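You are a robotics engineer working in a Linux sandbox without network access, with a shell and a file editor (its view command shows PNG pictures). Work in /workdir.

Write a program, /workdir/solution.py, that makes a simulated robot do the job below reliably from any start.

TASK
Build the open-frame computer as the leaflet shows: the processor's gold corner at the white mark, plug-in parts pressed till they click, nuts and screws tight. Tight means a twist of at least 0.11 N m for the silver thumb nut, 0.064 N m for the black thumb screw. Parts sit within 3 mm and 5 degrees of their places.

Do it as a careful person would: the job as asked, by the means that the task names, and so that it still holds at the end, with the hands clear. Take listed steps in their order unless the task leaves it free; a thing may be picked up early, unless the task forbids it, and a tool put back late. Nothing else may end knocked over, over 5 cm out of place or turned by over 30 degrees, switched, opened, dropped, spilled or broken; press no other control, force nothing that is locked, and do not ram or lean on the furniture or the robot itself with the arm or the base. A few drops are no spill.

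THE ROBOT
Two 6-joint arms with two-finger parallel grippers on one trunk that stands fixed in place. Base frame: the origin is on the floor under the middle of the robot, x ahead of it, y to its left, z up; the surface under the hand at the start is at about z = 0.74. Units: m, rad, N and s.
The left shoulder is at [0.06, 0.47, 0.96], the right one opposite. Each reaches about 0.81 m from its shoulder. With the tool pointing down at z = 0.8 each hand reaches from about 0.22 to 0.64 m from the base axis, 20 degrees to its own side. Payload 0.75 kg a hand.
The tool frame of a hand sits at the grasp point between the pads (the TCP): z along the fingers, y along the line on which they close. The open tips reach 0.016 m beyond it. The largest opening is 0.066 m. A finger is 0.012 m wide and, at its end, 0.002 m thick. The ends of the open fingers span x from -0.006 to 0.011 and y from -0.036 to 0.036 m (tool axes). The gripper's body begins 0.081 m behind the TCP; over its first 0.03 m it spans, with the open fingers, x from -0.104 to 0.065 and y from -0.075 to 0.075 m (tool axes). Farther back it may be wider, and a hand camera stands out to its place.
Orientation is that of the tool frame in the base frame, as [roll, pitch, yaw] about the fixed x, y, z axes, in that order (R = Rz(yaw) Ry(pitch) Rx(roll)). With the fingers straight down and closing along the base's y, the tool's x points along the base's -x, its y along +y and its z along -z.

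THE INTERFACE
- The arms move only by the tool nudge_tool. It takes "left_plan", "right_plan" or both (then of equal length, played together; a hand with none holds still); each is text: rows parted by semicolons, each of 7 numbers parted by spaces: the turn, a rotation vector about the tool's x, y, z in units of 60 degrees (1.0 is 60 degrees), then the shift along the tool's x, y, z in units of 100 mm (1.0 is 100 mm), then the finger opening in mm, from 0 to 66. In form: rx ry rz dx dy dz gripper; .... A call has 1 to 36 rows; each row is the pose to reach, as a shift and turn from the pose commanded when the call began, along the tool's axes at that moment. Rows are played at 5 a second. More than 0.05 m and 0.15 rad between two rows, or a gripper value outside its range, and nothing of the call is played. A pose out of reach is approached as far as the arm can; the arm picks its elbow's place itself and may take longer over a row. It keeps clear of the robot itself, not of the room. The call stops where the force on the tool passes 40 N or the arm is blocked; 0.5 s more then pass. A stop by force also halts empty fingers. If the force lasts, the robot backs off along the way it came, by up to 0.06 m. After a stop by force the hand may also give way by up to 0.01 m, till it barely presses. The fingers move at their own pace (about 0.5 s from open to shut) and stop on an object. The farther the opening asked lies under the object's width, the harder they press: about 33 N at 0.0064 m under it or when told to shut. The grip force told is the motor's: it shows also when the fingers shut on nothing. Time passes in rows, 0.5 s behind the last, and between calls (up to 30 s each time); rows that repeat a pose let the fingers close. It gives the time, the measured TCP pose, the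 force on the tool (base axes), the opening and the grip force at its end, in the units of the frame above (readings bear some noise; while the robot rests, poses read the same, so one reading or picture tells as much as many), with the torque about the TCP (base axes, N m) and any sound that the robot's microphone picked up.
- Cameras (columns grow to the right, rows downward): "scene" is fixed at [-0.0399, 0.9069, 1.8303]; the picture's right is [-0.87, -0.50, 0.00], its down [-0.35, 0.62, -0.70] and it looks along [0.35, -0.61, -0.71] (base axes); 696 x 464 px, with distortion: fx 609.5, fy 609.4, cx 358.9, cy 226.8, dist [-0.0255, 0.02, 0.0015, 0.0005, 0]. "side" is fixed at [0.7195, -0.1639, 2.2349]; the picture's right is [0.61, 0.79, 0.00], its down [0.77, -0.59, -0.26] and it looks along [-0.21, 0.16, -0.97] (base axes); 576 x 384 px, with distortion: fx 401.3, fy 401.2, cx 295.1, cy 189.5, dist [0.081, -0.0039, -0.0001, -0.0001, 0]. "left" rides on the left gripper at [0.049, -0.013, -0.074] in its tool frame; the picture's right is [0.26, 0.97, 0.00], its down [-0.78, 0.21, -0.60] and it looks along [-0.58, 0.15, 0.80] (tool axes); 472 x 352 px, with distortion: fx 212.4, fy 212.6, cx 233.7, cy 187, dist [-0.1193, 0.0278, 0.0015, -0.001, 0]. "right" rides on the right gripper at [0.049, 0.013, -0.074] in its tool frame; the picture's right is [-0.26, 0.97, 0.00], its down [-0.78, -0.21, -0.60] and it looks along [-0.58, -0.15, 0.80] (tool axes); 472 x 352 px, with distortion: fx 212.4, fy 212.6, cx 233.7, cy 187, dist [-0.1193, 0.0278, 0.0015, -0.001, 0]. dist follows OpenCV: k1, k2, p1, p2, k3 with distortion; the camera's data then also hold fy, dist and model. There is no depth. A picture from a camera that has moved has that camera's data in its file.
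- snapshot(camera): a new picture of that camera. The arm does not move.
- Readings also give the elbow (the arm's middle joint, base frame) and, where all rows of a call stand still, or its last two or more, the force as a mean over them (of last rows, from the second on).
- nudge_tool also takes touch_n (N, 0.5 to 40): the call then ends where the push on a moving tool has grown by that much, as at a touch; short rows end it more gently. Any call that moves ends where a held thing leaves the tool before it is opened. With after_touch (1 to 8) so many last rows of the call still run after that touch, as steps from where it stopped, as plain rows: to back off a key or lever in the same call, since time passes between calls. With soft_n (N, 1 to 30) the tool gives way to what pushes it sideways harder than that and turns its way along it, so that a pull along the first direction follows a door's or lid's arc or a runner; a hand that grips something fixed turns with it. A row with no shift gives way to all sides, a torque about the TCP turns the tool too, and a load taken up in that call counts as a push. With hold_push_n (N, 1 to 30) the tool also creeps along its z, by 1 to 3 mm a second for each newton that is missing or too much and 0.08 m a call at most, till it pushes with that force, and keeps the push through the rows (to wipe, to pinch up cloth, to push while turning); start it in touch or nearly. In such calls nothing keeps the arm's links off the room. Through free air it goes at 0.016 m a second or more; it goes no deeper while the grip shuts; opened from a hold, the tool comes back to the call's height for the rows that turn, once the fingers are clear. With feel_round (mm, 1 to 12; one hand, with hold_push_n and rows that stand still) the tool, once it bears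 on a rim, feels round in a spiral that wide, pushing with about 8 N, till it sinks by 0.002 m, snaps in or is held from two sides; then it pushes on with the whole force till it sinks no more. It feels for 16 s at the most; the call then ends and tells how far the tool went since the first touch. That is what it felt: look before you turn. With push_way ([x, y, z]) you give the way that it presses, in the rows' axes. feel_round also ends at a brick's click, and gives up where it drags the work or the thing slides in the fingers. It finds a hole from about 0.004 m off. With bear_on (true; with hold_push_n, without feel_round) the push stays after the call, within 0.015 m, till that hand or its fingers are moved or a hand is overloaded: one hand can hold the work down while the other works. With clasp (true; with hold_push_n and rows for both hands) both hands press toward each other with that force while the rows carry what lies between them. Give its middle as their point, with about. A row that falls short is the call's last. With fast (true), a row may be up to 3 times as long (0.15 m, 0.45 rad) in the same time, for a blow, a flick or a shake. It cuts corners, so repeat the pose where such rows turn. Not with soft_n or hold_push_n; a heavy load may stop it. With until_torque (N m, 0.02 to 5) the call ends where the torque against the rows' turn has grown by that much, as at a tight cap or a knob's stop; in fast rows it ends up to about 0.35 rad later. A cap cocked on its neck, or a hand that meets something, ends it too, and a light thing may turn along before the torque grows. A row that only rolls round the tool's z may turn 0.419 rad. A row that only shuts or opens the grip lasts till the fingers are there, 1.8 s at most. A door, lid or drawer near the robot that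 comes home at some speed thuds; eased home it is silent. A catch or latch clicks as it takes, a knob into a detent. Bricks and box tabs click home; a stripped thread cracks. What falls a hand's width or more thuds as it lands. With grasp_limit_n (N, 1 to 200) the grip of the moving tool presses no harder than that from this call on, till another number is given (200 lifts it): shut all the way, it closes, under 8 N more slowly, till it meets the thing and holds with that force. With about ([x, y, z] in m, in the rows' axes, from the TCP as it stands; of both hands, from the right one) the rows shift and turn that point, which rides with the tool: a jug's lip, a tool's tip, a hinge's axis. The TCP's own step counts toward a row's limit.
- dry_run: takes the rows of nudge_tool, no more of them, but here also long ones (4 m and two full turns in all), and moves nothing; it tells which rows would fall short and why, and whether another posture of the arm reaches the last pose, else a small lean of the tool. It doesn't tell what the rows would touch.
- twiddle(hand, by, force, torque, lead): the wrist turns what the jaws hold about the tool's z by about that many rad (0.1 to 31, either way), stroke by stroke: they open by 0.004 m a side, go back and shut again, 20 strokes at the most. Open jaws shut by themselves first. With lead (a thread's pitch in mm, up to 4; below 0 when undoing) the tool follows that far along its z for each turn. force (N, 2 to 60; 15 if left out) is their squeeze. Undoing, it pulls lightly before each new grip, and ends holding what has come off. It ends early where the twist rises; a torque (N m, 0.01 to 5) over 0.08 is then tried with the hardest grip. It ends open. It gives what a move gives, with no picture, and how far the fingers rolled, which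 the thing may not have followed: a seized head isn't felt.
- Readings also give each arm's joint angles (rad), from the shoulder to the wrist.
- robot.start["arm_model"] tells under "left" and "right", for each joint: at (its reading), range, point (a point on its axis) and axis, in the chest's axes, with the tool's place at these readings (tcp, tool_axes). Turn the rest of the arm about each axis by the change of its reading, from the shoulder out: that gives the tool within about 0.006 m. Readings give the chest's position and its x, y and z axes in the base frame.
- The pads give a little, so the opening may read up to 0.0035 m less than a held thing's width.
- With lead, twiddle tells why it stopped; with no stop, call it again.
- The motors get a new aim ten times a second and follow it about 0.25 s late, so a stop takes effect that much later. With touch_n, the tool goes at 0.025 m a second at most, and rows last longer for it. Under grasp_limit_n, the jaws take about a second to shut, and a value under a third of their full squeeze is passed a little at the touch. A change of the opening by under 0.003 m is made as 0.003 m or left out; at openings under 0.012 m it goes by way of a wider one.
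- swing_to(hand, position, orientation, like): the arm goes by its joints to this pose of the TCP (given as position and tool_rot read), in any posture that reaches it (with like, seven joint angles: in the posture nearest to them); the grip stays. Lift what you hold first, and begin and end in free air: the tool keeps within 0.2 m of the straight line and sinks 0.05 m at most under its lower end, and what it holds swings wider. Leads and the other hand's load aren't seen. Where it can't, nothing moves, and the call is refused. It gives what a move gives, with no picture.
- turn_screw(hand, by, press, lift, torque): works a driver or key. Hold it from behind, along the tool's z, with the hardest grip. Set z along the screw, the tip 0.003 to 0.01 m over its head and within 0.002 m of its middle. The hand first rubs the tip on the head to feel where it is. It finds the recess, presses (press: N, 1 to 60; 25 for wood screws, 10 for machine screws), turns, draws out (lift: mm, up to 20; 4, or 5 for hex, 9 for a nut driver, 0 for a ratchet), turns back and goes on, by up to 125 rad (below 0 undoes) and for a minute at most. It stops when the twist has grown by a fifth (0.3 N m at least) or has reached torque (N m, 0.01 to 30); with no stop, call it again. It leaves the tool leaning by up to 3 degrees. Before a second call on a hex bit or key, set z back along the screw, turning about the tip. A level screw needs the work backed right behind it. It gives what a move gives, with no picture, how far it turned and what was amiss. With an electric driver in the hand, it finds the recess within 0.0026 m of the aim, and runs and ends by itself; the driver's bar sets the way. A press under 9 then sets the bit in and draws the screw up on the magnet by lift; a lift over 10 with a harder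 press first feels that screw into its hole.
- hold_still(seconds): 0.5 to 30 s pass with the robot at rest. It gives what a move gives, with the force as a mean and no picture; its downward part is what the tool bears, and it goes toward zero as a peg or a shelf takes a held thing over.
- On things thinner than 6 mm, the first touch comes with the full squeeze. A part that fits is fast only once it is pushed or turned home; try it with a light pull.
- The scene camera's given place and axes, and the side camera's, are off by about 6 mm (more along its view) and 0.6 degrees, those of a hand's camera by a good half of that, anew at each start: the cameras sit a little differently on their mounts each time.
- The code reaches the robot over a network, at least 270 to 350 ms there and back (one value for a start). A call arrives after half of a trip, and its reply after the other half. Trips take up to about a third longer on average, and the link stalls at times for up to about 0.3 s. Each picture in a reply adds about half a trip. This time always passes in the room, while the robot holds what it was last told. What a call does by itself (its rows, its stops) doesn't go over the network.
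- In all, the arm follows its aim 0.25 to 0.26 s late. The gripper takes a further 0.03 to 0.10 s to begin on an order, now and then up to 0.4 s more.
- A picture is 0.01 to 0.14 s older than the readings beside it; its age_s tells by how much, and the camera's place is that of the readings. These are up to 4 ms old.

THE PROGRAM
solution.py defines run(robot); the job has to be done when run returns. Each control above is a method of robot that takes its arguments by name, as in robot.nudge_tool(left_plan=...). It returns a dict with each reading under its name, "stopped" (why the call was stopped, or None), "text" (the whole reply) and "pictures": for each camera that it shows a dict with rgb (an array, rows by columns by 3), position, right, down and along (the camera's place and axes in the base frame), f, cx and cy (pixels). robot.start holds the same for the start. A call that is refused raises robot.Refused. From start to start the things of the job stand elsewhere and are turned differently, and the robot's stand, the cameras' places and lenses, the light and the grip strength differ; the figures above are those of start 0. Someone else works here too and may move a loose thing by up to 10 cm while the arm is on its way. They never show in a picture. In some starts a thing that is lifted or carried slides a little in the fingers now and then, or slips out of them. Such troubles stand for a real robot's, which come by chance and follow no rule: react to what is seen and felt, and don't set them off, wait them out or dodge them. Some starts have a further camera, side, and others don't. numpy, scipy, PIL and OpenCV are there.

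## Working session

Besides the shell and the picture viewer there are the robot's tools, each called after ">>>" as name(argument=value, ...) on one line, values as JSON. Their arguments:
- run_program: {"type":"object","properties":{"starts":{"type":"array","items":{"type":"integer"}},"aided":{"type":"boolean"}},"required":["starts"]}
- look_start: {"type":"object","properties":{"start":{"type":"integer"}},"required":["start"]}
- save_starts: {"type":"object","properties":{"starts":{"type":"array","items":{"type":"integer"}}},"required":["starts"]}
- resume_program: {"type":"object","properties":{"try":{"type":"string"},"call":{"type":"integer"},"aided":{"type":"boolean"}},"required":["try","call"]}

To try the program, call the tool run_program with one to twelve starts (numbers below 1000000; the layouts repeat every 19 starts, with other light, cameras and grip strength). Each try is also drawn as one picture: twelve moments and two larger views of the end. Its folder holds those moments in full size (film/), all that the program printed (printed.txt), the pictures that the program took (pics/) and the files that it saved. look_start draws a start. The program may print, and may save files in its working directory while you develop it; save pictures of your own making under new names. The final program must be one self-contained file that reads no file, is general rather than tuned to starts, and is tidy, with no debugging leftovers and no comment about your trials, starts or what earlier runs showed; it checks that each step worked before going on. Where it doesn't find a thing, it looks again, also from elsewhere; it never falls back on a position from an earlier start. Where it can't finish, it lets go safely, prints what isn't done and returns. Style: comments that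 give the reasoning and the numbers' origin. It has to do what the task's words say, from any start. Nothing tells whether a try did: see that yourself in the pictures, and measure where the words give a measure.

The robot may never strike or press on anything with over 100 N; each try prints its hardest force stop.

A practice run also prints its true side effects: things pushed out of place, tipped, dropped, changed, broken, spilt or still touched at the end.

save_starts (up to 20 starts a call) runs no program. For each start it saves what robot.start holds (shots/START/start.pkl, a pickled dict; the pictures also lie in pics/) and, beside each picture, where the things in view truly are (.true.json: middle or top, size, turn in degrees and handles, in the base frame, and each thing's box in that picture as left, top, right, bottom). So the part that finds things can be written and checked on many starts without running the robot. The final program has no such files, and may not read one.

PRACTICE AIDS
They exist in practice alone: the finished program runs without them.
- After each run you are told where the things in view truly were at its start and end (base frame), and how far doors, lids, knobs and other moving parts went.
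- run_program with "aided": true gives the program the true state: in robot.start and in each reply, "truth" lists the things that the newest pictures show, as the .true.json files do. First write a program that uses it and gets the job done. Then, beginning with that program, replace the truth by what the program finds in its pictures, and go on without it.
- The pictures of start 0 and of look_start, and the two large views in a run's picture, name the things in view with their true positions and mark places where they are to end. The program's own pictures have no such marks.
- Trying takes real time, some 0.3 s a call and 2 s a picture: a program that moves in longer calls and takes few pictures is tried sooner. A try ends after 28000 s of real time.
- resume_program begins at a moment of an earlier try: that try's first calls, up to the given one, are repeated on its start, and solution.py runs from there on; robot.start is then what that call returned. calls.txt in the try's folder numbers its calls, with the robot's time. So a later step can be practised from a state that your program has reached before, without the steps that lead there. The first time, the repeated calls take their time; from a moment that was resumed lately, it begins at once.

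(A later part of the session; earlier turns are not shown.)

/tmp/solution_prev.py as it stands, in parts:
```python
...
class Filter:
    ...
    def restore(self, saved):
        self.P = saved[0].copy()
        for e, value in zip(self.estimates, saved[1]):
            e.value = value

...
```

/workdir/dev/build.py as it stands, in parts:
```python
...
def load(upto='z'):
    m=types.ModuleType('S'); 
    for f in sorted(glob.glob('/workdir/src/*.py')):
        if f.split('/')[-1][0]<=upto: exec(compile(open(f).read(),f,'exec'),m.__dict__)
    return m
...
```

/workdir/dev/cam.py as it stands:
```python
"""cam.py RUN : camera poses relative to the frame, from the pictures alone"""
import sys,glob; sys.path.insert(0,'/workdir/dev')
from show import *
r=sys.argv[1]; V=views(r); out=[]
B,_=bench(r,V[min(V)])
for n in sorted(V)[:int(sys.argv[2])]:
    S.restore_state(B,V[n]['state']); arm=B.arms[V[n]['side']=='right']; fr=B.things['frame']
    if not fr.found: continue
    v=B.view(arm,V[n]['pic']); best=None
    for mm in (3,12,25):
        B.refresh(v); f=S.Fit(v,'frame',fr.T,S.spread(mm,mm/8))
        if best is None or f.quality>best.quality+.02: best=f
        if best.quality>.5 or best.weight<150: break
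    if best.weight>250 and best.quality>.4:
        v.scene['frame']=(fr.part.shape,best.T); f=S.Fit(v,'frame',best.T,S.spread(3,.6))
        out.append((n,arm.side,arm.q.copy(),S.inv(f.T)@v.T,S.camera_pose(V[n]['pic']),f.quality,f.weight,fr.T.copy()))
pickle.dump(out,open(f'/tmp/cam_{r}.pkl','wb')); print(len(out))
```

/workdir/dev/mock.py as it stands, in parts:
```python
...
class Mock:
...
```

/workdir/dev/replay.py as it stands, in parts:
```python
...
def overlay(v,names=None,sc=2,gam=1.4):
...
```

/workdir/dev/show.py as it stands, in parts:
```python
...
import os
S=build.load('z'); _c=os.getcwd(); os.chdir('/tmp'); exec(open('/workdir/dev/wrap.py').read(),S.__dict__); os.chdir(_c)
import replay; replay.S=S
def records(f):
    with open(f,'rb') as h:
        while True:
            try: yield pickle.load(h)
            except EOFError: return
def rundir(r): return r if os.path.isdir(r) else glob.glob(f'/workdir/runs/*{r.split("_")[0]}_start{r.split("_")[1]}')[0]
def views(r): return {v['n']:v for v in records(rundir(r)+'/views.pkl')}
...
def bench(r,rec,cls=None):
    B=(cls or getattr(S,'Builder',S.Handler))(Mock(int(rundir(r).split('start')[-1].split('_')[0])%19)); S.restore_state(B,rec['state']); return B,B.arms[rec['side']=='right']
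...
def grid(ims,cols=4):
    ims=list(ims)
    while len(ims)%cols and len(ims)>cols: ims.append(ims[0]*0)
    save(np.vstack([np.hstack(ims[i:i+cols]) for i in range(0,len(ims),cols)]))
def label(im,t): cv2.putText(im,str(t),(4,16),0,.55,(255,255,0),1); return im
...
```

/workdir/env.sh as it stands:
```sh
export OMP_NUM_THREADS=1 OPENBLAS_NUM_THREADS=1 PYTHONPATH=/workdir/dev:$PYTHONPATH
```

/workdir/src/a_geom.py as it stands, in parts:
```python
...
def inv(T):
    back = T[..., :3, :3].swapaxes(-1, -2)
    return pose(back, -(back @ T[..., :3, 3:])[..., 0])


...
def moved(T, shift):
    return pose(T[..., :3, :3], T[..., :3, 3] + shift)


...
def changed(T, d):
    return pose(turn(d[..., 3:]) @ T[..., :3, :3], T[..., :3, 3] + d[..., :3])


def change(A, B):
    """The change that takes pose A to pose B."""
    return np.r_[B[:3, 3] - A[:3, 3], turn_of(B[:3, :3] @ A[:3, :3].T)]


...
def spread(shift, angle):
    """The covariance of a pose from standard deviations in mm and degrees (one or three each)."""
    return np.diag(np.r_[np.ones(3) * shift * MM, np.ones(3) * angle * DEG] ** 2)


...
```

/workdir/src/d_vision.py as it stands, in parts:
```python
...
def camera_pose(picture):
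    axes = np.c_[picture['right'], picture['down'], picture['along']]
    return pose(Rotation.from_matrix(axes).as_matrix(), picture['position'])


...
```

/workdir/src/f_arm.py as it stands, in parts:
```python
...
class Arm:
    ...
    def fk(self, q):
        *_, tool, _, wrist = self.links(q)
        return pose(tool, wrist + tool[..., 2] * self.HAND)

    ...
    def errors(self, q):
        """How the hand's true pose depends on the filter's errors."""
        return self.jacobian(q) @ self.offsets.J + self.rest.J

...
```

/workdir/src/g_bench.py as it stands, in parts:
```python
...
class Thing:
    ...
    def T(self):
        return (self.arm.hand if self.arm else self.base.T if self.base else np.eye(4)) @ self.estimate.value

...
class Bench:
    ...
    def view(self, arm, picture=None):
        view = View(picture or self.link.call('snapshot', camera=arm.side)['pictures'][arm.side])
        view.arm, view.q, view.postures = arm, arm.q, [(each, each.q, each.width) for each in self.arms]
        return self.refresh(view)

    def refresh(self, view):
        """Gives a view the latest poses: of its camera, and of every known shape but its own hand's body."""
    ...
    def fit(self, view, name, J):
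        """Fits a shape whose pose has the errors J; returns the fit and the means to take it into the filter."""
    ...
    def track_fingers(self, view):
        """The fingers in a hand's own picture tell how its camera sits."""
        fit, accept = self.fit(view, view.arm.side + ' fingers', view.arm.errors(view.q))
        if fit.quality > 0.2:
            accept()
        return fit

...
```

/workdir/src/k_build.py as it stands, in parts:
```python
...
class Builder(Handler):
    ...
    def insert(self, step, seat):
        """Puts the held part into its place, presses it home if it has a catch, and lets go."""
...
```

```bash
cd /workdir; . ./env.sh; cat > dev/cam2.py <<'E'
import sys; sys.path.insert(0,'/workdir/dev')
from show import *
from scipy.optimize import least_squares
np.set_printoptions(precision=1,suppress=True,linewidth=170)
r=sys.argv[1]; D=pickle.load(open(f'/tmp/cam_{r}.pkl','rb')); V=views(r); B,_=bench(r,V[min(V)])
F0=D[0][7]
M={a.side:S.inv(a.fk(d[2]))@d[4] for a in B.arms for d in [next(d for d in D if d[1]==a.side)]}
def res(x,raw=False):
    F=S.changed(F0,x[24:30]*.01); out=[]
    for n,side,q,C,read,*_ in D:
        k=12*(side=='right'); arm=B.arms[side=='right']
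        cam=arm.fk(q+x[k:k+6]*S.DEG)@S.changed(M[side],x[k+6:k+12]*np.repeat([S.MM,S.DEG],3))
        out.append(S.change(F,cam@S.inv(C))/np.repeat([S.MM,S.DEG],3))
    out=np.array(out)
    return out if raw else np.r_[(out/[1,1,1,.4,.4,.4]).ravel(),x[:24]/np.tile([2]*6+[3]*3+[.4]*3,2),x[26]*10,x[27:29]*3]
s=least_squares(res,np.zeros(30),loss='soft_l1'); x=s.x
print('left',x[:6],x[6:12]); print('right',x[12:18],x[18:24]); print('frame',x[24:27]*10)
R=res(x,True)
for side in ('left','right'):
    k=np.array([d[1]==side for d in D]); print(side,k.sum(),'rms',np.sqrt((R[k]**2).mean(0)))
if len(sys.argv)>2:
    for d,e in list(zip(D,R))[:int(sys.argv[2])]: print(d[0],d[1][0],d[2],e,'%.2f'%d[5])
E
cd dev; timeout 250 python3 cam2.py 30_183 46;  timeout 250 python3 cam2.py 30_185
```

```text
left [ 1.2 -0.1 -0.2 -3.6  0.9  0.3] [ 1.9  3.  -4.2 -0.3 -0.3 -0. ]
right [-0.1 -0.1 -0.2 -0.8  1.7  1.3] [  3.1   0.5 -11.7  -0.    0.1   0. ]
frame [11.4  2.6  0.8]
left 94 rms [1.1 1.3 0.5 0.2 0.2 0.2]
right 114 rms [1.2 1.6 1.5 0.2 0.2 0.2]
5 l [-0.6  0.   1.7  0.   1.4 -0.9] [ 1.4  2.6 -0.2  0.5 -0.4  0.3] 0.63
9 r [0.6 0.1 1.7 0.6 1.1 0.8] [-0.1  0.8  0.7  0.  -0.1 -0. ] 0.56
21 r [ 0.3  0.3  2.2  0.4  1.1 -0.8] [-1.1  0.6 -0.1 -0.   0.2  0.1] 0.47
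23 r [ 0.9  0.5  1.7 -0.   1.2 -2. ] [ 0.7  0.6 -0.3 -0.2 -0.3 -0.1] 0.53
43 r [ 0.8  0.4  2.2  1.5  0.3 -1.5] [ 1.   1.8 -0.2  0.4  0.  -0. ] 0.45
44 l [-1.   0.8  1.1 -0.   1.1 -2.5] [ 1.   1.1 -0.2  0.1  0.4 -0.1] 0.48
46 l [-1.   0.9  1.1 -0.   1.  -2.5] [1.7 0.9 0.4 0.1 0.2 0.1] 0.47
48 l [-1.   0.9  1.1 -0.   1.  -2.5] [1.6 1.1 0.2 0.1 0.2 0.1] 0.47
49 r [ 0.8  0.4  2.2  1.5  0.3 -1.5] [-0.   0.  -1.9  0.1  0.2 -0.1] 0.46
51 l [-1.   0.8  1.2 -0.   1.  -2.5] [1.6 1.1 0.2 0.1 0.1 0.1] 0.45
53 l [-1.   0.9  1.1 -0.   1.  -2.5] [1.8 1.  0.4 0.1 0.2 0.1] 0.46
55 l [-1.   0.9  1.1 -0.   1.  -2.5] [1.5 1.1 0.3 0.1 0.3 0. ] 0.47
58 r [ 0.8  0.4  2.2  1.5  0.3 -1.5] [-1.1 -2.4 -2.6 -0.5  0.4 -0.1] 0.49
59 l [-1.   0.9  1.1 -0.   1.  -2.5] [1.9 0.8 0.2 0.1 0.2 0.1] 0.44
61 r [ 0.8  0.4  2.2  1.5  0.3 -1.5] [-1.1 -2.6 -2.8 -0.5  0.4 -0.1] 0.51
62 l [-1.   0.9  1.2 -0.   1.  -2.5] [1.9 0.8 0.3 0.1 0.1 0. ] 0.45
66 r [ 0.8  0.4  2.2  1.5  0.3 -1.5] [-0.9 -1.8 -3.5 -0.1  0.4 -0.1] 0.46
67 l [-1.   0.8  1.2 -0.   1.  -2.5] [ 1.5  2.  -0.   0.2  0.3  0. ] 0.51
72 l [-0.6  0.4  1.4 -0.6  1.  -2.1] [ 2.4  1.6 -0.7  0.3 -0.   0.1] 0.61
75 r [0.9 0.6 1.5 0.5 0.9 0.8] [ 1.   0.8  0.  -0.  -0.  -0.1] 0.59
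77 r [0.8 0.8 1.3 0.4 1.1 2. ] [ 0.8  1.1  0.1 -0.  -0.2 -0.1] 0.48
79 r [1.  0.7 1.3 0.1 0.9 1.8] [ 1.3  0.4  0.1  0.  -0.1 -0.1] 0.53
81 r [ 1.1  0.8  1.2 -0.1  1.   0.3] [ 1.5  1.   0.6 -0.2  0.1 -0. ] 0.51
83 r [ 1.   0.8  1.3  0.1  0.9 -1.2] [ 1.5  1.3  0.2 -0.2 -0.2 -0.1] 0.47
85 r [1.  0.9 0.9 0.1 1.4 0.9] [ 1.2  0.1  0.3 -0.3  0.1 -0.1] 0.57
87 r [1.  1.  1.  0.1 1.3 0.9] [ 1.3  0.5  0.3 -0.1  0.2 -0.1] 0.51
89 r [1.  1.  0.9 0.1 1.3 0.9] [ 1.5  0.7  0.2 -0.1  0.2 -0.1] 0.52
100 l [-0.7  0.3  1.5 -0.5  1.1 -1. ] [ 1.7  1.5 -0.3  0.2  0.1  0.1] 0.62
103 r [0.9 0.7 1.5 0.5 0.9 0.8] [ 1.   0.9  0.  -0.   0.1 -0.1] 0.58
105 r [0.9 0.7 1.4 0.4 0.9 2.3] [ 1.   0.7  0.  -0.2 -0.1 -0.2] 0.51
107 r [0.9 0.7 1.5 0.5 0.8 2.3] [ 0.2  0.4 -0.3 -0.2 -0.1 -0.2] 0.49
109 r [0.9 0.7 1.5 0.5 0.8 2.2] [ 0.6  0.8  0.1 -0.2 -0.2 -0.2] 0.48
112 r [ 0.6  0.4  2.   0.   0.8 -1. ] [ 0.2  0.6 -0.6 -0.2 -0.1  0.1] 0.50
114 r [ 0.6  0.5  2.   0.   0.6 -1. ] [-0.7  0.  -1.2 -0.6 -0.1  0.4] 0.49
116 r [ 0.6  0.5  2.   0.   0.6 -1. ] [ 0.4  0.1 -1.  -0.5 -0.   0. ] 0.50
125 r [ 0.7  0.2  1.9 -0.1  1.  -0.8] [ 0.8  0.1 -0.7 -0.3 -0.  -0.1] 0.50
127 r [ 1.   0.4  1.8 -0.5  1.2 -1.7] [ 0.2  1.7 -1.8  0.1  0.7  0.2] 0.51
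129 r [ 0.8  0.5  1.8 -0.3  1.1 -0.6] [-4.8 -8.   9.5  0.6 -0.  -0. ] 0.54
131 r [ 0.8  0.6  1.8 -0.3  1.1 -0.6] [-6.  -9.4  9.4  0.2  0.1  0.2] 0.61
140 l [-0.7  0.5  1.7 -1.   0.9  0.6] [2.1 1.1 0.3 0.3 0.2 0. ] 0.57
141 r [0.9 0.6 1.5 0.4 0.7 2.2] [ 0.2 -0.1 -0.9 -0.2 -0.1 -0. ] 0.51
143 r [0.9 0.7 1.5 0.4 0.7 2.2] [ 0.9  0.9  0.3 -0.1 -0.3 -0.1] 0.49
146 l [-0.7  0.5  1.7 -1.   0.9  0.6] [ 0.8  1.8 -0.4  0.3  0.3  0. ] 0.58
150 l [-0.7  0.5  1.7 -1.   0.9  0.6] [ 0.1  1.9 -0.6  0.3  0.3  0. ] 0.58
151 r [0.9 0.7 1.5 0.4 0.6 2.2] [ 1.   0.7 -0.  -0.2 -0.4 -0.1] 0.44
153 l [-0.7  0.5  1.7 -1.   0.9  0.6] [-0.1  1.9 -0.5  0.3  0.3  0. ] 0.58
left [-0.2  0.2 -0.3 -0.4 -0.8 -3. ] [-2.1 -0.9  1.6  0.2  0.1 -0. ]
right [ 0.7  0.4 -0.4 -3.3  0.4 -1.9] [-0.8  2.1 -1.  -0.1  0.1 -0.1]
frame [8.5 4.1 0.5]
left 67 rms [0.9 0.8 1.5 0.5 0.2 0.2]
right 82 rms [1.2 2.3 2.1 0.9 0.3 0.2]
```

```bash
cd /workdir; . ./env.sh; sed -n '/^class Edges/,/^class Evidence/p' src/d_vision.py; grep -n "def spread" -A6 src/a_geom.py; ls runs/*/views.pkl | wc -l; ls shots | wc -l
```

```text
class Edges:
    """The visible edge points of one thing, each with how well the picture fits at offsets across it."""
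    HALF, RANGE = 6, 16  # samples on each side: of the expected profile, of the search

    def __init__(self, view, name, T, step, most=700):
        shape = view.scene[name][0]
        scene = {**view.scene, name: (shape, T)}
        self.step = step
        facing = np.einsum('nkd,nd->nk', shape.edge_faces, apply(inv(T), view.T[:3, 3]) - shape.edge_point) > 0
        sharp = (shape.edge_faces[:, 0] * shape.edge_faces[:, 1]).sum(1) < 0.85
        k = np.nonzero(np.where(sharp, facing.any(1), facing[:, 0] != facing[:, 1]))[0]
        points = apply(T, shape.edge_point[k])
        pixels, depth = view.project(points)
        along = view.project(points + shape.edge_step[k] @ T[:3, :3].T)[0] - pixels
        length = np.linalg.norm(along, axis=1) * (view.inside(pixels) & (depth > 0.02))
        pitch = max(3, 2 * step, length.sum() / (2.5 * most))
        keep = np.nonzero(shape.edge_rank[k] < length / pitch)[0]
        seen = view.cast(pixels[keep], scene)[0] > depth[keep] - 0.7 * MM
        keep = keep[seen]
        along = along[keep] / length[keep, None]
        across = along[:, ::-1] * [1, -1]

        offsets = (np.arange(2 * self.HALF) - self.HALF + 0.5) * step
        far, thing, material, normal = view.cast(pixels[keep, None] + offsets[:, None] * across[:, None], scene)
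        own = thing == list(scene).index(name)
        a, b = self.HALF - 1, self.HALF
        same = material[:, a] == material[:, b]
        real = (own[:, a] | own[:, b]) & ~(same & ((normal[:, a] * normal[:, b]).sum(1) > 0.9))
        # Where a hand passes in front, its rough outline could be taken for the thing's.
        real &= ~(~own & (material == MATERIAL['hand']) & (far < depth[keep, None] + 3 * MM)).any(1)
        keep, along, across = keep[real], along[real], across[real]
        self.index, self.pixels, self.across = k[keep], pixels[keep], across
        self.count = len(keep)
        if self.count == 0:
            return
        # An edge counts by the contrast that it should have; a faint one may show either way round.
        expected = shaded(material[real], normal[real])
        contrast = np.linalg.norm(expected[:, b] - expected[:, a], axis=1)
        self.unsure = (same | SHINY[material[:, a]] | SHINY[material[:, b]])[real]
        self.unsure |= np.abs(expected[:, b, 0] - expected[:, a, 0]) < 0.3
        self.weight = np.clip(contrast / 0.7, 0.2, 1) * np.where(same[real], 0.5, 1)
        self.match(view, along, expected)

        # Pixels across the edge for each metre that the point moves, then for each change of the pose.
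        flat = (self.pixels - view.middle) / view.f
        self.pull = np.c_[across, -(across * flat).sum(1)] @ view.T[:3, :3].T * (view.f / depth[keep, None])
        self.J = np.c_[self.pull, np.cross(points[keep] - T[:3, 3], self.pull)]

    def match(self, view, along, expected):
        """Correlates the expected change of colour across each edge with the picture's, at every offset."""
        step, reach = self.step, self.HALF + self.RANGE
        offsets = (np.arange(2 * reach) - reach + 0.5) * step
        line = self.pixels[:, None] + offsets[:, None] * self.across[:, None]
        image = cv2.GaussianBlur(view.image, (0, 0), max(0.5, 0.8 * step))
        profile = sum(cv2.remap(image, (line + along[:, None] * s * max(1, step)).astype(np.float32), None,
                                cv2.INTER_LINEAR, borderMode=cv2.BORDER_REPLICATE) for s in (-1, 0, 1)) / 3
        slope = np.lib.stride_tricks.sliding_window_view(np.diff(profile, axis=1), 2 * self.HALF - 1, axis=1)
        taps = np.arange(2 * self.HALF - 1) - self.HALF + 1
        window, blur = np.exp(-taps ** 2 / 32), max(1, 0.95 / step)
        # The cameras blur hue about twice as much as brightness.
        wanted = np.stack([gaussian_filter1d(np.diff(expected[..., c], axis=1), max(blur, width / step), axis=1, mode='constant')
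                           for c, width in enumerate((0, 1.5, 1.5))], -1)
        bump = np.exp(-taps ** 2 / (2 * blur ** 2))
        # A contrast of about 0.12 in log units is where an edge begins to stand out of the grain.
        energy = np.sqrt(np.einsum('nsct,t->ns', slope ** 2, window) + 0.12 ** 2 / (3.5 * blur))

        def matched(channels):
            pattern = wanted[..., channels]
            return (np.einsum('nsct,ntc->ns', slope[:, :, channels], pattern * window[:, None])
                    / np.sqrt(np.einsum('ntc,t->n', pattern ** 2, window) + 0.03 ** 2)[:, None])
        # Where it is unsure which side is brighter, any step of brightness will do if the hue does not speak against it.
        hue = matched(slice(1, 3))
        loose = (slope[:, :, 0] @ (bump * window)) ** 2 / (bump ** 2 @ window) + hue * np.abs(hue)
        fit = np.maximum(matched(slice(0, 3)), np.sqrt(np.maximum(loose, 0)) * self.unsure[:, None])
        self.fit = np.clip(fit / energy, 0, 1) ** 3

        # The nearest peak of the fit for each offset, to a fraction of a sample.
        f, grid = self.fit, np.arange(2 * self.RANGE + 1)
        left, mid, right = f[:, :-2], f[:, 1:-1], f[:, 2:]
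        top = (mid >= left) & (mid > right) & (mid > 0.1)
        self.peak_at = (grid[1:-1] - self.RANGE + 0.5 * (right - left) / (2 * mid - left - right + 1e-6)) * step
        self.peak = mid * top

    def score(self, changes):
        """The summed fit after each of many changes of the pose."""
        k = np.rint(changes @ self.J.T / self.step).astype(int) + self.RANGE
        inside = (k >= 0) & (k <= 2 * self.RANGE)
        return np.where(inside, self.fit[np.arange(self.count), np.clip(k, 0, 2 * self.RANGE)], 0.1) @ self.weight

    def targets(self, offsets, width):
        """For points at these offsets: the offset of the edge that each belongs to, and how sure that is."""
        vote = self.peak * np.exp(-0.5 * np.minimum(((self.peak_at - offsets[:, None]) / width) ** 2, 60))
        best = (np.arange(self.count), vote.argmax(1))
        return self.peak_at[best], vote[best] * self.weight


class Fit:
    """The pose of one thing in one view, from a guess T with covariance cov."""
    # Neighbouring edge points err alike, so each counts as if it were good to only this many pixels.
    PIXEL = 1.6

    def __init__(self, view, name, T, cov):
        self.T, self.info, self.quality, self.weight = T, np.zeros((6, 6)), 0.0, 0.0
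        prior = np.linalg.inv(cov)
        edges = Edges(view, name, T, 1.0, 300)
        if edges.count < 8:
            return
        doubt = np.sqrt(np.einsum('ni,ij,nj->n', edges.J, cov, edges.J).mean())
        steps = [s for s, least in ((3.0, 14), (2.0, 6), (1.0, 1.5)) if doubt > least] + [0.7, 0.5]
        for step in steps:
            edges = Edges(view, name, self.T, step, 400 if step >= 1 else 700)
            if edges.count < 8:
                self.T, self.info = T, np.zeros((6, 6))
                return
            so_far = change(T, self.T)
            starts = self.scatter(edges, prior, so_far) if step >= 1 else [np.zeros(6)]
            results = [self.polish(edges, prior, so_far, d) for d in starts]
            _, d, self.info, sure = max(results, key=lambda r: r[0])
            self.T = changed(self.T, d)
        self.weight = edges.weight.sum()
        self.quality = sure.sum() / self.weight

    @staticmethod
    def scatter(edges, prior, so_far):
        """Random changes within the prior and the edges' search range; the best are starts for polishing."""
        cov = np.linalg.inv(prior + edges.J.T @ edges.J / edges.count / (0.3 * edges.RANGE * edges.step) ** 2)
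        root = np.linalg.cholesky(cov)
        best = np.zeros((1, 6))
        for size in (1.2, 0.5, 0.25):
            tries = np.vstack([best, best[RANDOM.integers(len(best), size=700)]
                               + RANDOM.normal(size=(700, 6)) @ root.T * size])
            merit = edges.score(tries) - np.einsum('ni,ij,nj->n', tries + so_far, prior, tries + so_far)
            best = tries[np.argsort(-merit)[:12]]
        return [np.zeros(6), *best[:9:3]]

    def polish(self, edges, prior, so_far, d):
        for width in np.array([2.5, 2, 1.6, 1.4, 1.2, 1.2]) * max(edges.step, 0.7):
            target, sure = edges.targets(edges.J @ d, width)
            weighted = edges.J.T * sure / (self.PIXEL * max(edges.step, 1)) ** 2
            info = weighted @ edges.J
            d = np.linalg.solve(info + prior, weighted @ target - prior @ so_far)
        return sure.sum() - (d + so_far) @ prior @ (d + so_far), d, info, sure


# ----------------------------------------------------------------------------------------------
# Finding a thing whose pose is not known: by how well its colours explain the pictures.
# ----------------------------------------------------------------------------------------------

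class Evidence:
114:def spread(shift, angle):
115-    """The covariance of a pose from standard deviations in mm and degrees (one or three each)."""
116-    return np.diag(np.r_[np.ones(3) * shift * MM, np.ones(3) * angle * DEG] ** 2)
117-
118-
119-def angle_between(a, b):
120-    return float(np.arccos(np.clip(unit(a) @ unit(b), -1, 1)))
102
19
```

```bash
cd /workdir; . ./env.sh; cat > dev/fing.py <<'E'
import sys,glob; sys.path.insert(0,'/workdir/dev')
from show import *
np.set_printoptions(precision=1,suppress=True,linewidth=170)
done=set(); out=[]
for d in sorted(glob.glob('/workdir/runs/0[23]*/views.pkl'))[::-1]:
    d=d[:-10]; st=int(d.split('start')[-1].split('_')[0])
    if st in done or st<35: continue
    recs=[]
    for rec in records(d+'/views.pkl'):
        recs.append(rec)
        if len(recs)>12: break
    if len(recs)<12 or recs[0]['n']!=0 or recs[1]['n']!=0: continue
    done.add(st)
    for side in ('left','right'):
        rs=[r for r in recs if r['side']==side][:2]
        out.append((st,side,[(r['pic'],{k:v for k,v in r['state']['arms'][side=='right'].items()}) for r in rs]))
pickle.dump(out,open('/tmp/fing.pkl','wb')); print(len(out))
E
cd dev; timeout 250 python3 fing.py; cat > fing2.py <<'E'
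import sys,glob; sys.path.insert(0,'/workdir/dev')
from show import *
np.set_printoptions(precision=1,suppress=True,linewidth=170)
D=pickle.load(open('/tmp/fing.pkl','rb')); A=[]
for st,side,rs in D:
    B=S.Builder(Mock(0)); arm=B.arms[side=='right']; o=[]
    pic,a=rs[0]; arm.q=a['q']; arm.width=a['width']; m0=arm.mount.value=S.inv(arm.fk(arm.q))@S.camera_pose(pic)
    saved=B.belief.saved(); res=[]
    for dz in (0,-5,5,-10,10):
        B.belief.restore(saved); arm.mount.value=S.moved(m0,m0[:3,2]*dz*S.MM)
        f=B.track_fingers(B.view(arm,pic)); res.append((f.quality,m0[:3,:3].T@S.change(m0,arm.mount.value)[:3]*1e3,S.change(m0,arm.mount.value)[3:]/S.DEG))
    b=max(res,key=lambda r:r[0]); A.append(np.r_[b[1],b[2],b[0]])
    if b[0]-res[0][0]>.05 or b[0]<.45: print(st,side,'plain %.2f'%res[0][0],res[0][1],'best %.2f'%b[0],b[1],b[2],['%.2f'%r[0] for r in res])
A=np.array(A); print(len(A),'mean',A.mean(0).round(2).tolist(),'sd',A.std(0).round(2).tolist(),'max',np.abs(A).max(0),'minq',A[:,-1].min())
E
timeout 550 python3 fing2.py
```

```text
130
189 right plain 0.40 [-1.  -4.7 -3.6] best 0.40 [-1.  -4.7 -3.6] [ 0.2  0.1 -0.1] ['0.40', '0.40', '0.40', '0.40', '0.38']
188 right plain 0.37 [-3.8  1.3 -0.1] best 0.37 [-3.8  1.3 -0.1] [ 0.1 -0.2  0.2] ['0.37', '0.37', '0.37', '0.24', '0.37']
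185 left plain 0.41 [-1.5  0.2  2.9] best 0.41 [-1.5  0.1  3.1] [ 0.  -0.1 -0.5] ['0.41', '0.41', '0.41', '0.29', '0.41']
185 right plain 0.38 [ 2.1  0.3 -0.7] best 0.39 [ 2.1  0.3 -0.6] [0.1 0.1 0.3] ['0.38', '0.38', '0.39', '0.38', '0.38']
184 left plain 0.39 [-1.   0.9  1.4] best 0.39 [-1.   0.8  1.5] [-0.1  0.1  0. ] ['0.39', '0.38', '0.39', '0.37', '0.38']
184 right plain 0.36 [-4.1  1.4  4.5] best 0.36 [-4.1  1.3  4.6] [0.1 0.1 0. ] ['0.36', '0.36', '0.36', '0.17', '0.36']
183 left plain 0.34 [ 2.8  2.  -4.6] best 0.35 [ 2.8  2.  -4.8] [-0.2 -0.1 -0.2] ['0.34', '0.34', '0.34', '0.35', '0.29']
183 right plain 0.39 [ 2.2 -1.9  1.4] best 0.41 [ -0.7   3.5 -11.9] [ 0.1 -0.1 -0. ] ['0.39', '0.41', '0.39', '0.41', '0.39']
181 left plain 0.26 [-5.9  2.3  0.4] best 0.33 [-3.2  0.9  9.6] [-0.  -0.   0.1] ['0.26', '0.26', '0.33', '0.14', '0.33']
180 left plain 0.37 [2.4 1.4 7.2] best 0.37 [2.4 1.4 7.4] [-0.1 -0.2 -0.4] ['0.37', '0.20', '0.37', '0.19', '0.37']
180 right plain 0.37 [-0.6  0.2  2.7] best 0.37 [-0.6  0.2  2.7] [ 0.1 -0.1  0.1] ['0.37', '0.37', '0.37', '0.24', '0.37']
178 left plain 0.38 [ 0.7 -1.8 -1.6] best 0.38 [ 0.7 -1.9 -1.5] [-0.1  0.2  0.1] ['0.38', '0.38', '0.38', '0.37', '0.37']
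178 right plain 0.43 [-1.   0.5  1.5] best 0.43 [-1.   0.5  1.6] [ 0.1 -0.2  0.2] ['0.43', '0.42', '0.43', '0.43', '0.43']
176 left plain 0.37 [1.  0.3 4.6] best 0.37 [1.  0.2 4.7] [ 0.1  0.  -0.3] ['0.37', '0.37', '0.37', '0.23', '0.37']
176 right plain 0.44 [-0.2  1.  -1.1] best 0.44 [-0.2  1.  -1. ] [ 0.2  0.1 -0.1] ['0.44', '0.44', '0.44', '0.44', '0.44']
173 left plain 0.28 [-1.2 -0.9 -1.2] best 0.29 [-1.1 -0.8 -1.3] [ 0.2 -0.  -0.3] ['0.28', '0.29', '0.28', '0.28', '0.28']
173 right plain 0.38 [-3.5  0.8 -0.1] best 0.38 [-3.6  0.8  0. ] [0.2 0.2 0.1] ['0.38', '0.38', '0.38', '0.37', '0.38']
172 left plain 0.30 [-0.8  0.6 -2.1] best 0.30 [-0.8  0.6 -2.1] [ 0.  -0.1 -0.3] ['0.30', '0.30', '0.30', '0.30', '0.26']
171 left plain 0.33 [ 0.3  1.  -2.4] best 0.39 [ 3.4 -0.9  5.5] [-0.2  0.1  0.6] ['0.33', '0.33', '0.33', '0.33', '0.39']
166 left plain 0.41 [2.  0.9 2.8] best 0.42 [2.  0.9 2.7] [ 0.1 -0.1 -0.2] ['0.41', '0.42', '0.41', '0.42', '0.41']
166 right plain 0.40 [-0.3  0.1  4.3] best 0.40 [-0.3  0.1  4.4] [-0.  -0.2  0.2] ['0.40', '0.40', '0.40', '0.22', '0.40']
165 left plain 0.39 [-2.9 -1.6  1.4] best 0.39 [-2.9 -1.6  1.4] [-0.2  0.2 -0.3] ['0.39', '0.39', '0.39', '0.39', '0.39']
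165 right plain 0.40 [-1.9 -1.4 -0.2] best 0.40 [-1.9 -1.3 -0.1] [ 0.3 -0.1  0. ] ['0.40', '0.39', '0.40', '0.39', '0.40']
161 left plain 0.36 [-3.2  0.8  3.4] best 0.39 [-0.1 -0.9 10.6] [-0.1 -0.1  0.1] ['0.36', '0.35', '0.36', '0.35', '0.39']
154 left plain 0.41 [1.6 3.4 0.7] best 0.41 [1.7 3.4 1. ] [-0.  -0.4 -0.6] ['0.41', '0.40', '0.41', '0.26', '0.41']
152 left plain 0.32 [ 1.4 -0.4 -3.9] best 0.34 [ 3.5 -1.9  3.8] [-0.  0.  0.] ['0.32', '0.33', '0.32', '0.33', '0.34']
151 left plain 0.43 [ 3.7  2.8 -0.7] best 0.44 [ 3.7  2.8 -0.5] [-0.1 -0.2 -0.2] ['0.43', '0.43', '0.43', '0.43', '0.44']
151 right plain 0.41 [ 0.4 -3.3  0.1] best 0.41 [ 0.4 -3.3  0.1] [0.3 0.1 0.1] ['0.41', '0.41', '0.41', '0.41', '0.41']
150 right plain 0.40 [-2.3  0.8 -3.7] best 0.40 [-2.3  0.8 -3.7] [ 0.  -0.1  0.4] ['0.40', '0.40', '0.40', '0.39', '0.31']
146 left plain 0.33 [ 0.1  1.5 -1.8] best 0.33 [ 0.1  1.6 -2. ] [ 0.   0.1 -0.2] ['0.33', '0.33', '0.33', '0.33', '0.33']
145 left plain 0.31 [-1.4  0.6 -7.7] best 0.32 [-1.4  0.7 -8. ] [-0.  0.  0.] ['0.31', '0.32', '0.24', '0.32', '0.31']
143 left plain 0.39 [ 1.4 -3.1 -8. ] best 0.39 [ 1.4 -3.1 -8. ] [ 0.1  0.4 -0.3] ['0.39', '0.39', '0.36', '0.39', '0.36']
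143 right plain 0.40 [ 0.9  1.4 -3.2] best 0.44 [ 3.7 -4.7 11.1] [ 0.1  0.3 -0.1] ['0.40', '0.40', '0.41', '0.40', '0.44']
142 left plain 0.31 [-1.9  1.3  1.8] best 0.31 [-1.9  1.3  1.8] [-0.2 -0.2 -0. ] ['0.31', '0.31', '0.30', '0.15', '0.31']
138 left plain 0.32 [-2.8  0.2  4.1] best 0.36 [-1.3 -0.8 10.9] [-0.1  0.1 -0. ] ['0.32', '0.32', '0.33', '0.16', '0.36']
137 left plain 0.33 [ 1.5  0.8 -4.3] best 0.36 [ 4.5 -1.6  3.9] [-0.2  0.   0.4] ['0.33', '0.33', '0.36', '0.32', '0.36']
136 left plain 0.31 [5.1 1.  2.2] best 0.32 [5.1 0.8 2.4] [-0.2  0.2 -0. ] ['0.31', '0.31', '0.31', '0.20', '0.32']
136 right plain 0.30 [-0.7  0.9 -4.9] best 0.30 [-0.7  0.9 -4.9] [ 0.1 -0.   0.2] ['0.30', '0.29', '0.30', '0.29', '0.29']
135 left plain 0.34 [-0.8  3.   3.6] best 0.34 [-0.8  3.   3.6] [ 0.  -0.2 -0.6] ['0.34', '0.34', '0.34', '0.22', '0.34']
134 left plain 0.31 [4.8 0.3 6.1] best 0.31 [4.8 0.3 6.1] [-0.1  0.2 -0.1] ['0.31', '0.15', '0.31', '0.16', '0.31']
133 left plain 0.33 [-0.6 -0.4  4.6] best 0.33 [-0.6 -0.4  4.6] [-0.1 -0.   0.2] ['0.33', '0.32', '0.32', '0.25', '0.32']
124 left plain 0.38 [ 1.6 -2.7 -5.4] best 0.38 [ 1.6 -2.7 -5.4] [ 0.   0.2 -0.1] ['0.38', '0.38', '0.38', '0.38', '0.36']
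124 right plain 0.28 [0.8 2.2 1.9] best 0.41 [-3.1 -0.2 14.5] [-0.3 -0.6  0.1] ['0.28', '0.27', '0.32', '0.25', '0.41']
123 left plain 0.44 [-2.1 -3.1  3.1] best 0.44 [-2.1 -3.1  3.1] [-0.2  0.3  0.1] ['0.44', '0.44', '0.44', '0.26', '0.43']
122 left plain 0.37 [ 0.5  0.9 -1.1] best 0.38 [ 3.6 -1.3  7.4] [-0.1 -0.2  0.7] ['0.37', '0.37', '0.37', '0.37', '0.38']
121 left plain 0.39 [0.9 0.7 6.7] best 0.39 [0.9 0.6 6.8] [ 0.2  0.1 -0.7] ['0.39', '0.24', '0.39', '0.24', '0.39']
120 left plain 0.36 [-1.4  0.7 -0.2] best 0.36 [-1.4  0.7 -0.2] [ 0.  -0.1 -0.3] ['0.36', '0.36', '0.36', '0.36', '0.35']
120 right plain 0.35 [ 0.6 -0.8  0.3] best 0.36 [ 0.6 -0.8  0.4] [-0.1  0.   0.2] ['0.35', '0.35', '0.35', '0.35', '0.36']
119 left plain 0.33 [ 3.9 -0.2  3.6] best 0.34 [ 3.8 -0.3  3.8] [ 0.1  0.1 -0.2] ['0.33', '0.33', '0.33', '0.19', '0.34']
118 left plain 0.37 [-3.3  1.2 -5.2] best 0.42 [-0.4 -0.3  1.6] [-0.2 -0.   0.4] ['0.37', '0.37', '0.42', '0.36', '0.42']
117 left plain 0.39 [-1.4 -1.7  5.9] best 0.39 [-1.5 -1.7  6.1] [-0.1 -0.3 -0.4] ['0.39', '0.38', '0.39', '0.22', '0.39']
117 right plain 0.32 [-1.1 -0.5 -4.2] best 0.32 [-1.  -0.5 -4. ] [ 0.3  0.1 -0.1] ['0.32', '0.32', '0.32', '0.32', '0.32']
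116 left plain 0.31 [ 1.5  1.3 -4.1] best 0.31 [-1.4 -4.1  9.1] [ 0.3  0.2 -0.3] ['0.31', '0.31', '0.31', '0.31', '0.31']
115 left plain 0.31 [-1.8  0.5  1. ] best 0.31 [-1.9  0.4  1.1] [ 0.1 -0.  -0.3] ['0.31', '0.31', '0.31', '0.19', '0.29']
114 left plain 0.40 [-3.8  0.5  3.5] best 0.40 [-3.9  0.3  3.7] [-0.  -0.2 -0.5] ['0.40', '0.40', '0.40', '0.40', '0.40']
113 left plain 0.45 [1.6 0.5 1.5] best 0.45 [1.6 0.5 1.5] [-0.2  0.  -0. ] ['0.45', '0.45', '0.45', '0.45', '0.45']
113 right plain 0.43 [ 0.   1.2 -3. ] best 0.43 [ 0.   1.2 -2.9] [ 0.2 -0.   0.2] ['0.43', '0.43', '0.43', '0.43', '0.43']
99 left plain 0.30 [0.1 1.6 0.6] best 0.35 [ 3.5 -0.3  8.9] [ 0.1 -0.2  0.4] ['0.30', '0.30', '0.31', '0.31', '0.35']
97 left plain 0.38 [ 2.  -0.5  8.5] best 0.38 [ 2.  -0.5  8.6] [ 0.  -0.1 -0.4] ['0.38', '0.25', '0.38', '0.17', '0.38']
96 left plain 0.16 [0. 0. 0.] best 0.23 [-1.8 -1.5  8.6] [ 0.1 -0.2  0.1] ['0.16', '0.15', '0.23', '0.14', '0.23']
95 left plain 0.35 [ 2.5 -0.1 -0.4] best 0.35 [ 2.6  0.  -0.6] [-0.  0. -0.] ['0.35', '0.35', '0.35', '0.35', '0.35']
112 left plain 0.37 [-0.2  2.2  2.3] best 0.37 [-0.2  2.2  2.5] [-0.2 -0.3 -0.5] ['0.37', '0.37', '0.37', '0.21', '0.37']
112 right plain 0.42 [1.8 0.3 4.2] best 0.43 [1.9 0.2 4.5] [ 0.1 -0.3  0.3] ['0.42', '0.42', '0.43', '0.42', '0.43']
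111 left plain 0.34 [-0.5  0.3  1.7] best 0.34 [-0.5  0.1  2. ] [-0.2  0.1 -0.3] ['0.34', '0.34', '0.34', '0.34', '0.34']
110 left plain 0.39 [-1.6 -0.9  6.9] best 0.39 [-1.6 -0.9  6.9] [-0.2 -0.  -0.3] ['0.39', '0.27', '0.39', '0.24', '0.38']
110 right plain 0.43 [ 2.3  1.7 -1.4] best 0.43 [ 2.3  1.7 -1.4] [ 0.  -0.4  0.1] ['0.43', '0.43', '0.43', '0.43', '0.37']
109 left plain 0.44 [2.  1.2 2. ] best 0.44 [2.  1.1 2.3] [-0.1  0.  -0.4] ['0.44', '0.43', '0.44', '0.43', '0.44']
103 left plain 0.34 [-1.   0.9  1.3] best 0.34 [-1.   0.9  1.4] [ 0.  -0.1 -0.2] ['0.34', '0.34', '0.34', '0.34', '0.34']
102 left plain 0.38 [ 0.4 -1.4  2.3] best 0.38 [ 0.4 -1.4  2.4] [-0.1  0.3 -0.2] ['0.38', '0.38', '0.38', '0.23', '0.38']
100 left plain 0.32 [ 3.1 -0.7  0.3] best 0.34 [ 6.3 -2.7  8.5] [-0.1  0.   0.5] ['0.32', '0.32', '0.32', '0.32', '0.34']
73 left plain 0.36 [-3.  -2.1 -3.4] best 0.36 [-3.  -2.1 -3.5] [0.  0.2 0. ] ['0.36', '0.36', '0.36', '0.36', '0.36']
72 left plain 0.31 [-2.  -0.3 -5.7] best 0.35 [ 0.6 -2.3  1.7] [-0.1 -0.1  0.4] ['0.31', '0.31', '0.35', '0.30', '0.35']
67 left plain 0.38 [-1.6  1.8  6.9] best 0.38 [-1.6  1.8  6.9] [ 0.   0.1 -0.5] ['0.38', '0.26', '0.38', '0.26', '0.38']
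66 left plain 0.36 [ 1.8 -1.9 -1.4] best 0.36 [ 1.8 -1.9 -1.3] [ 0.   0.2 -0.4] ['0.36', '0.36', '0.36', '0.36', '0.36']
65 left plain 0.40 [ 1.3 -2.8 -7.7] best 0.41 [ 4.1 -4.6 -0.5] [-0.2  0.1  0.5] ['0.40', '0.40', '0.41', '0.40', '0.40']
64 left plain 0.34 [ 3.4  0.9 -2.1] best 0.34 [ 3.4  0.9 -2.1] [-0.2  0.2 -0. ] ['0.34', '0.34', '0.34', '0.33', '0.32']
63 left plain 0.39 [ 2.5 -1.8 -3.3] best 0.39 [ 2.5 -1.8 -3.3] [ 0.   0.2 -0.2] ['0.39', '0.39', '0.39', '0.39', '0.37']
63 right plain 0.33 [-0.4 -3.  -0.1] best 0.33 [-0.5 -3.   0. ] [0.1 0.2 0.2] ['0.33', '0.33', '0.33', '0.33', '0.33']
62 left plain 0.35 [ 2.3 -0.   3.3] best 0.35 [ 2.3 -0.1  3.4] [-0.3  0.3 -0. ] ['0.35', '0.35', '0.35', '0.20', '0.35']
61 left plain 0.40 [-1.8 -3.8  0.5] best 0.40 [-1.8 -3.9  0.7] [ 0.   0.2 -0.2] ['0.40', '0.40', '0.40', '0.23', '0.40']
57 left plain 0.40 [-0.6 -1.  -1.4] best 0.40 [-0.6 -1.  -1.3] [-0.1  0.3 -0.1] ['0.40', '0.40', '0.40', '0.39', '0.40']
130 mean [0.24, -0.14, 1.37, -0.0, 0.0, 0.03, 0.43] sd [2.16, 1.81, 4.5, 0.14, 0.19, 0.28, 0.09] max [ 6.3  4.7 14.5  0.4  0.6  0.7  0.7] minq 0.22962902460245652
```

```bash
cd /workdir; . ./env.sh; cat > dev/fing3.py <<'E'
import sys,glob; sys.path.insert(0,'/workdir/dev')
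from show import *
np.set_printoptions(precision=1,suppress=True,linewidth=170)
for spec in sys.argv[1:]:
    st,side=int(spec[:-1]),{'L':'left','R':'right'}[spec[-1]]
    d=sorted(f for f in glob.glob(f'/workdir/runs/0[23]*_start{st}/views.pkl'))[0]
    rs=[r for r in records(d) if r['side']==side and not any(t[1]==side for t in r['state']['things'].values())]
    w=np.array([r['state']['arms'][side=='right']['width'] for r in rs])*1e3
    use=[0,1,2,3]+[int(np.argmin(np.abs(w-x))) for x in (45,30,4)]
    B=S.Builder(Mock(0)); arm=B.arms[side=='right']; vs=[]
    for k in use:
        a=rs[k]['state']['arms'][side=='right']; arm.q=a['q']; arm.width=a['width']; vs.append(B.view(arm,rs[k]['pic']))
        if k==0: m0=S.inv(arm.fk(arm.q))@S.camera_pose(rs[k]['pic'])
    for v in vs: v.q=arm.q; v.postures=[(arm,arm.q,v.postures[side=='right'][2])]
    B.belief.P[arm.mount.rows,arm.mount.rows]=S.spread(2.5,.4)
    saved=B.belief.saved(); res=[]
    for dz in (0,-6,6,-12,12):
      for first in (0,1):
        B.belief.restore(saved); arm.mount.value=S.moved(m0,m0[:3,2]*dz*S.MM)
        B.track_fingers(vs[first]); m=m0[:3,:3].T@S.change(m0,arm.mount.value)[:3]*1e3
        if any(np.abs(m-r[0]).max()<2 for r in res): continue
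        res.append((m,[B.fit(v,side+' fingers',arm.errors(v.q))[0].quality for v in vs]))
    print(spec,w[use])
    for m,q in sorted(res,key=lambda r:-sum(r[1]))[:3]: print('   ',m,' '.join('%.2f'%x for x in q),'sum4 %.2f'%sum(q[:4]))
E
cd dev; (timeout 550 python3 fing3.py 183R 181L 171L 161L 152L > /tmp/o1 & timeout 550 python3 fing3.py 143R 138L 137L 124R 122L > /tmp/o2; wait); cat /tmp/o1 /tmp/o2
```

```text
183R [66.  66.  66.  66.  37.2 30.   9.2]
    [ -0.6   3.5 -11.9] 0.41 0.36 0.38 0.43 0.34 0.30 0.19 sum4 1.57
    [ 0.7 -3.1  7.8] 0.44 0.24 0.28 0.32 0.29 0.23 0.06 sum4 1.28
    [ 2.1 -1.9  1.5] 0.39 0.24 0.26 0.26 0.20 0.18 0.14 sum4 1.15
181L [66.  66.  66.  66.  44.6 29.8 26.7]
    [-1.3 -0.6 16.6] 0.38 0.33 0.51 0.51 0.54 0.16 0.36 sum4 1.73
    [-3.2  0.9  9.6] 0.32 0.30 0.51 0.53 0.51 0.18 0.27 sum4 1.66
    [0. 0. 0.] 0.32 0.18 0.41 0.44 0.52 0.22 0.28 sum4 1.35
171L [65.9 65.9 65.9 65.9 44.7 29.3 26.5]
    [ 3.4 -0.9  5.5] 0.39 0.32 0.48 0.49 0.33 0.35 0.36 sum4 1.68
    [ 0.2  0.9 -2.2] 0.33 0.34 0.46 0.47 0.27 0.30 0.33 sum4 1.60
    [-2.  -5.1 11.8] 0.35 0.33 0.41 0.43 0.14 0.22 0.19 sum4 1.52
161L [66. 66. 66. 66. 66. 66. 66.]
    [-0.1 -0.9 10.7] 0.39 0.31 0.52 0.54 0.39 0.39 0.39 sum4 1.76
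    [-3.1  0.8  3.3] 0.36 0.36 0.51 0.57 0.36 0.36 0.36 sum4 1.80
    [ 0.   5.1 -8.5] 0.23 0.23 0.34 0.37 0.23 0.23 0.23 sum4 1.17
152L [65.9 65.9 65.9 65.9 65.9 65.9 65.9]
    [ 1.4 -0.4 -3.8] 0.33 0.40 0.41 0.55 0.33 0.33 0.33 sum4 1.69
    [ 3.4 -1.9  3.7] 0.34 0.31 0.40 0.53 0.34 0.34 0.34 sum4 1.58
    [-1.1 -3.2  6.5] 0.23 0.33 0.24 0.29 0.23 0.23 0.23 sum4 1.10
143R [66.  66.  66.  66.  38.  29.9 21.4]
    [ 0.9  1.2 -3.1] 0.39 0.45 0.44 0.46 0.37 0.27 0.35 sum4 1.75
    [ 3.6 -4.7 11. ] 0.43 0.30 0.30 0.31 0.17 0.19 0.22 sum4 1.33
    [ 4.  -2.5  6.7] 0.35 0.36 0.34 0.38 0.19 0.13 0.15 sum4 1.43
138L [65.9 65.9 65.9 65.9 44.8 33.  26.9]
    [-1.3 -0.8 11. ] 0.35 0.38 0.49 0.43 0.38 0.33 0.25 sum4 1.65
    [-2.7  0.2  4.1] 0.32 0.32 0.38 0.44 0.35 0.30 0.23 sum4 1.47
    [-0.  0. -6.] 0.15 0.28 0.45 0.47 0.37 0.30 0.27 sum4 1.34
137L [66.1 66.1 66.1 66.1 44.8 29.7 26.6]
    [ 4.4 -1.5  3.9] 0.36 0.30 0.42 0.48 0.30 0.24 0.32 sum4 1.56
    [ 1.5  0.6 -4.1] 0.32 0.32 0.36 0.45 0.24 0.22 0.26 sum4 1.45
    [ 2.7 -7.7  4.3] 0.28 0.31 0.27 0.27 0.20 0.08 0.14 sum4 1.13
124R [66.1 66.1 66.1 66.1 66.1 66.1 66.1]
    [-2.4  0.3 13.9] 0.41 0.47 0.46 0.53 0.41 0.41 0.41 sum4 1.87
    [-1.   0.9  7.5] 0.32 0.25 0.30 0.34 0.32 0.32 0.32 sum4 1.20
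    [1.  2.3 1.3] 0.29 0.23 0.26 0.30 0.29 0.29 0.29 sum4 1.07
122L [66. 66. 66. 66. 54. 27. 15.]
    [ 0.5  0.9 -1. ] 0.36 0.36 0.46 0.51 0.40 0.34 0.35 sum4 1.69
    [ 3.2 -1.3  7.5] 0.36 0.31 0.46 0.44 0.43 0.36 0.23 sum4 1.58
    [ -0.   0. -12.] 0.25 0.18 0.37 0.51 0.31 0.25 0.28 sum4 1.30
```

```bash
cd /workdir; . ./env.sh; cd dev; sed -i 's/^print(.left.,x\[:6\].*/for k,s in ((0,"left"),(12,"right")): print(s,x[k:k+6],"mount in camera axes",M[s][:3,:3].T@x[k+6:k+9],x[k+9:k+12])/; s/\[2\]\*6+\[3\]\*3/[2]*6+[8]*3/' cam2.py; ls ../runs | grep "start138\|start137\|start122" | tr '\n' ' '; (for r in 30_181 28_138; do timeout 280 python3 cam.py $r 260; done & for r in 30_171 28_137; do timeout 280 python3 cam.py $r 260; done; wait); for r in 30_183 30_181 30_171 28_138 28_137; do echo $r; timeout 100 python3 cam2.py $r; done
```

```text
023_start122 028_start137 028_start138 138
139
161
103
30_183
left [ 1.2 -0.1 -0.2 -3.6  0.9  0.3] mount in camera axes [ 3.5  1.7 -4. ] [-0.3 -0.3  0. ]
right [-0.1 -0.1 -0.2 -0.8  1.7  1.3] mount in camera axes [ -0.3   4.5 -11.3] [-0.   0.1  0. ]
left 94 rms [1.1 1.3 0.5 0.2 0.2 0.2]
right 114 rms [1.2 1.6 1.5 0.2 0.2 0.2]
30_181
left [-0.5  0.   0.2  2.9  0.5  2.3] mount in camera axes [-4.6  2.2  8.5] [-0.2 -0.2  0.1]
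right [-0.5  0.2 -0.9  1.7  0.6 -0.1] mount in camera axes [2.1 2.4 1.6] [ 0.3 -0.2 -0. ]
left 66 rms [0.9 0.7 0.7 0.2 0.3 0.2]
right 73 rms [0.9 1.1 1.2 0.3 0.3 0.2]
30_171
left [ 1.  -0.  -0.7 -0.2  3.7  2.7] mount in camera axes [ 0.9  1.8 -2.6] [-0.2 -0.2  0.1]
right [ 2.3 -0.  -0.9 -3.6 -1.1  6. ] mount in camera axes [1.9 0.4 4.1] [-0.2  0.2  0.1]
left 66 rms [0.9 0.9 0.6 0.3 0.2 0.1]
right 72 rms [0.5 1.4 1.  0.2 0.3 0.1]
28_138
left [-0.9  0.8 -1.1  2.8  0.   0.2] mount in camera axes [-2.8  0.8  3. ] [-0.2  0.3  0. ]
right [ 0.3  0.1 -0.4 -1.4 -0.1 -2.7] mount in camera axes [-0.6  2.9 -5. ] [ 0.2 -0.  -0.1]
left 37 rms [1.  1.2 1.  0.2 0.2 0.2]
right 66 rms [0.8 1.2 1.2 0.3 0.5 0.1]
28_137
left [-0.4  0.5 -0.8  0.3 -0.2  0.5] mount in camera axes [ 1.2  1.4 -3.7] [-0.2  0.   0. ]
right [-0.9  0.1  0.   1.4  0.5  0.6] mount in camera axes [-2.1  0.7  7.6] [-0.2 -0.2  0. ]
left 84 rms [0.8 0.8 0.7 0.2 0.2 0.1]
right 77 rms [0.8 1.5 1.5 0.7 0.3 0.2]
```

```bash
cd /workdir; . ./env.sh; cat > /tmp/a.py <<'E'
import sys,glob; sys.path.insert(0,'/workdir/dev')
from show import *
ims=[]
for r,side,ms,k in (('30_171','left',([0.2,.9,-2.2],[3.4,-.9,5.5]),2),('30_183','right',([-.6,3.5,-11.9],[2.1,-1.9,1.5]),3)):
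    rs=[x for x in records(rundir(r)+'/views.pkl') if x['side']==side][:5]
    B=S.Builder(Mock(0)); arm=B.arms[side=='right']; a=rs[k]['state']['arms'][side=='right']; arm.q=a['q']; arm.width=a['width']
    m0=S.inv(arm.fk(arm.q))@S.camera_pose(rs[k]['pic'])
    for m in ms:
        arm.mount.value=S.moved(m0,m0[:3,:3]@np.array(m)*S.MM); saved=B.belief.saved(); B.belief.P[arm.mount.rows,arm.mount.rows]=S.spread(.5,.3)
        v=B.view(arm,rs[k]['pic']); B.track_fingers(v); B.refresh(v); im=overlay(v,[side+' fingers'],2)[300:]; ims.append(label(np.ascontiguousarray(im[:,60:]),f'{r} {m}')); B.belief.restore(saved)
grid(ims,2)
E
cd dev; timeout 200 python3 /tmp/a.py
```

```text
(no output)
```

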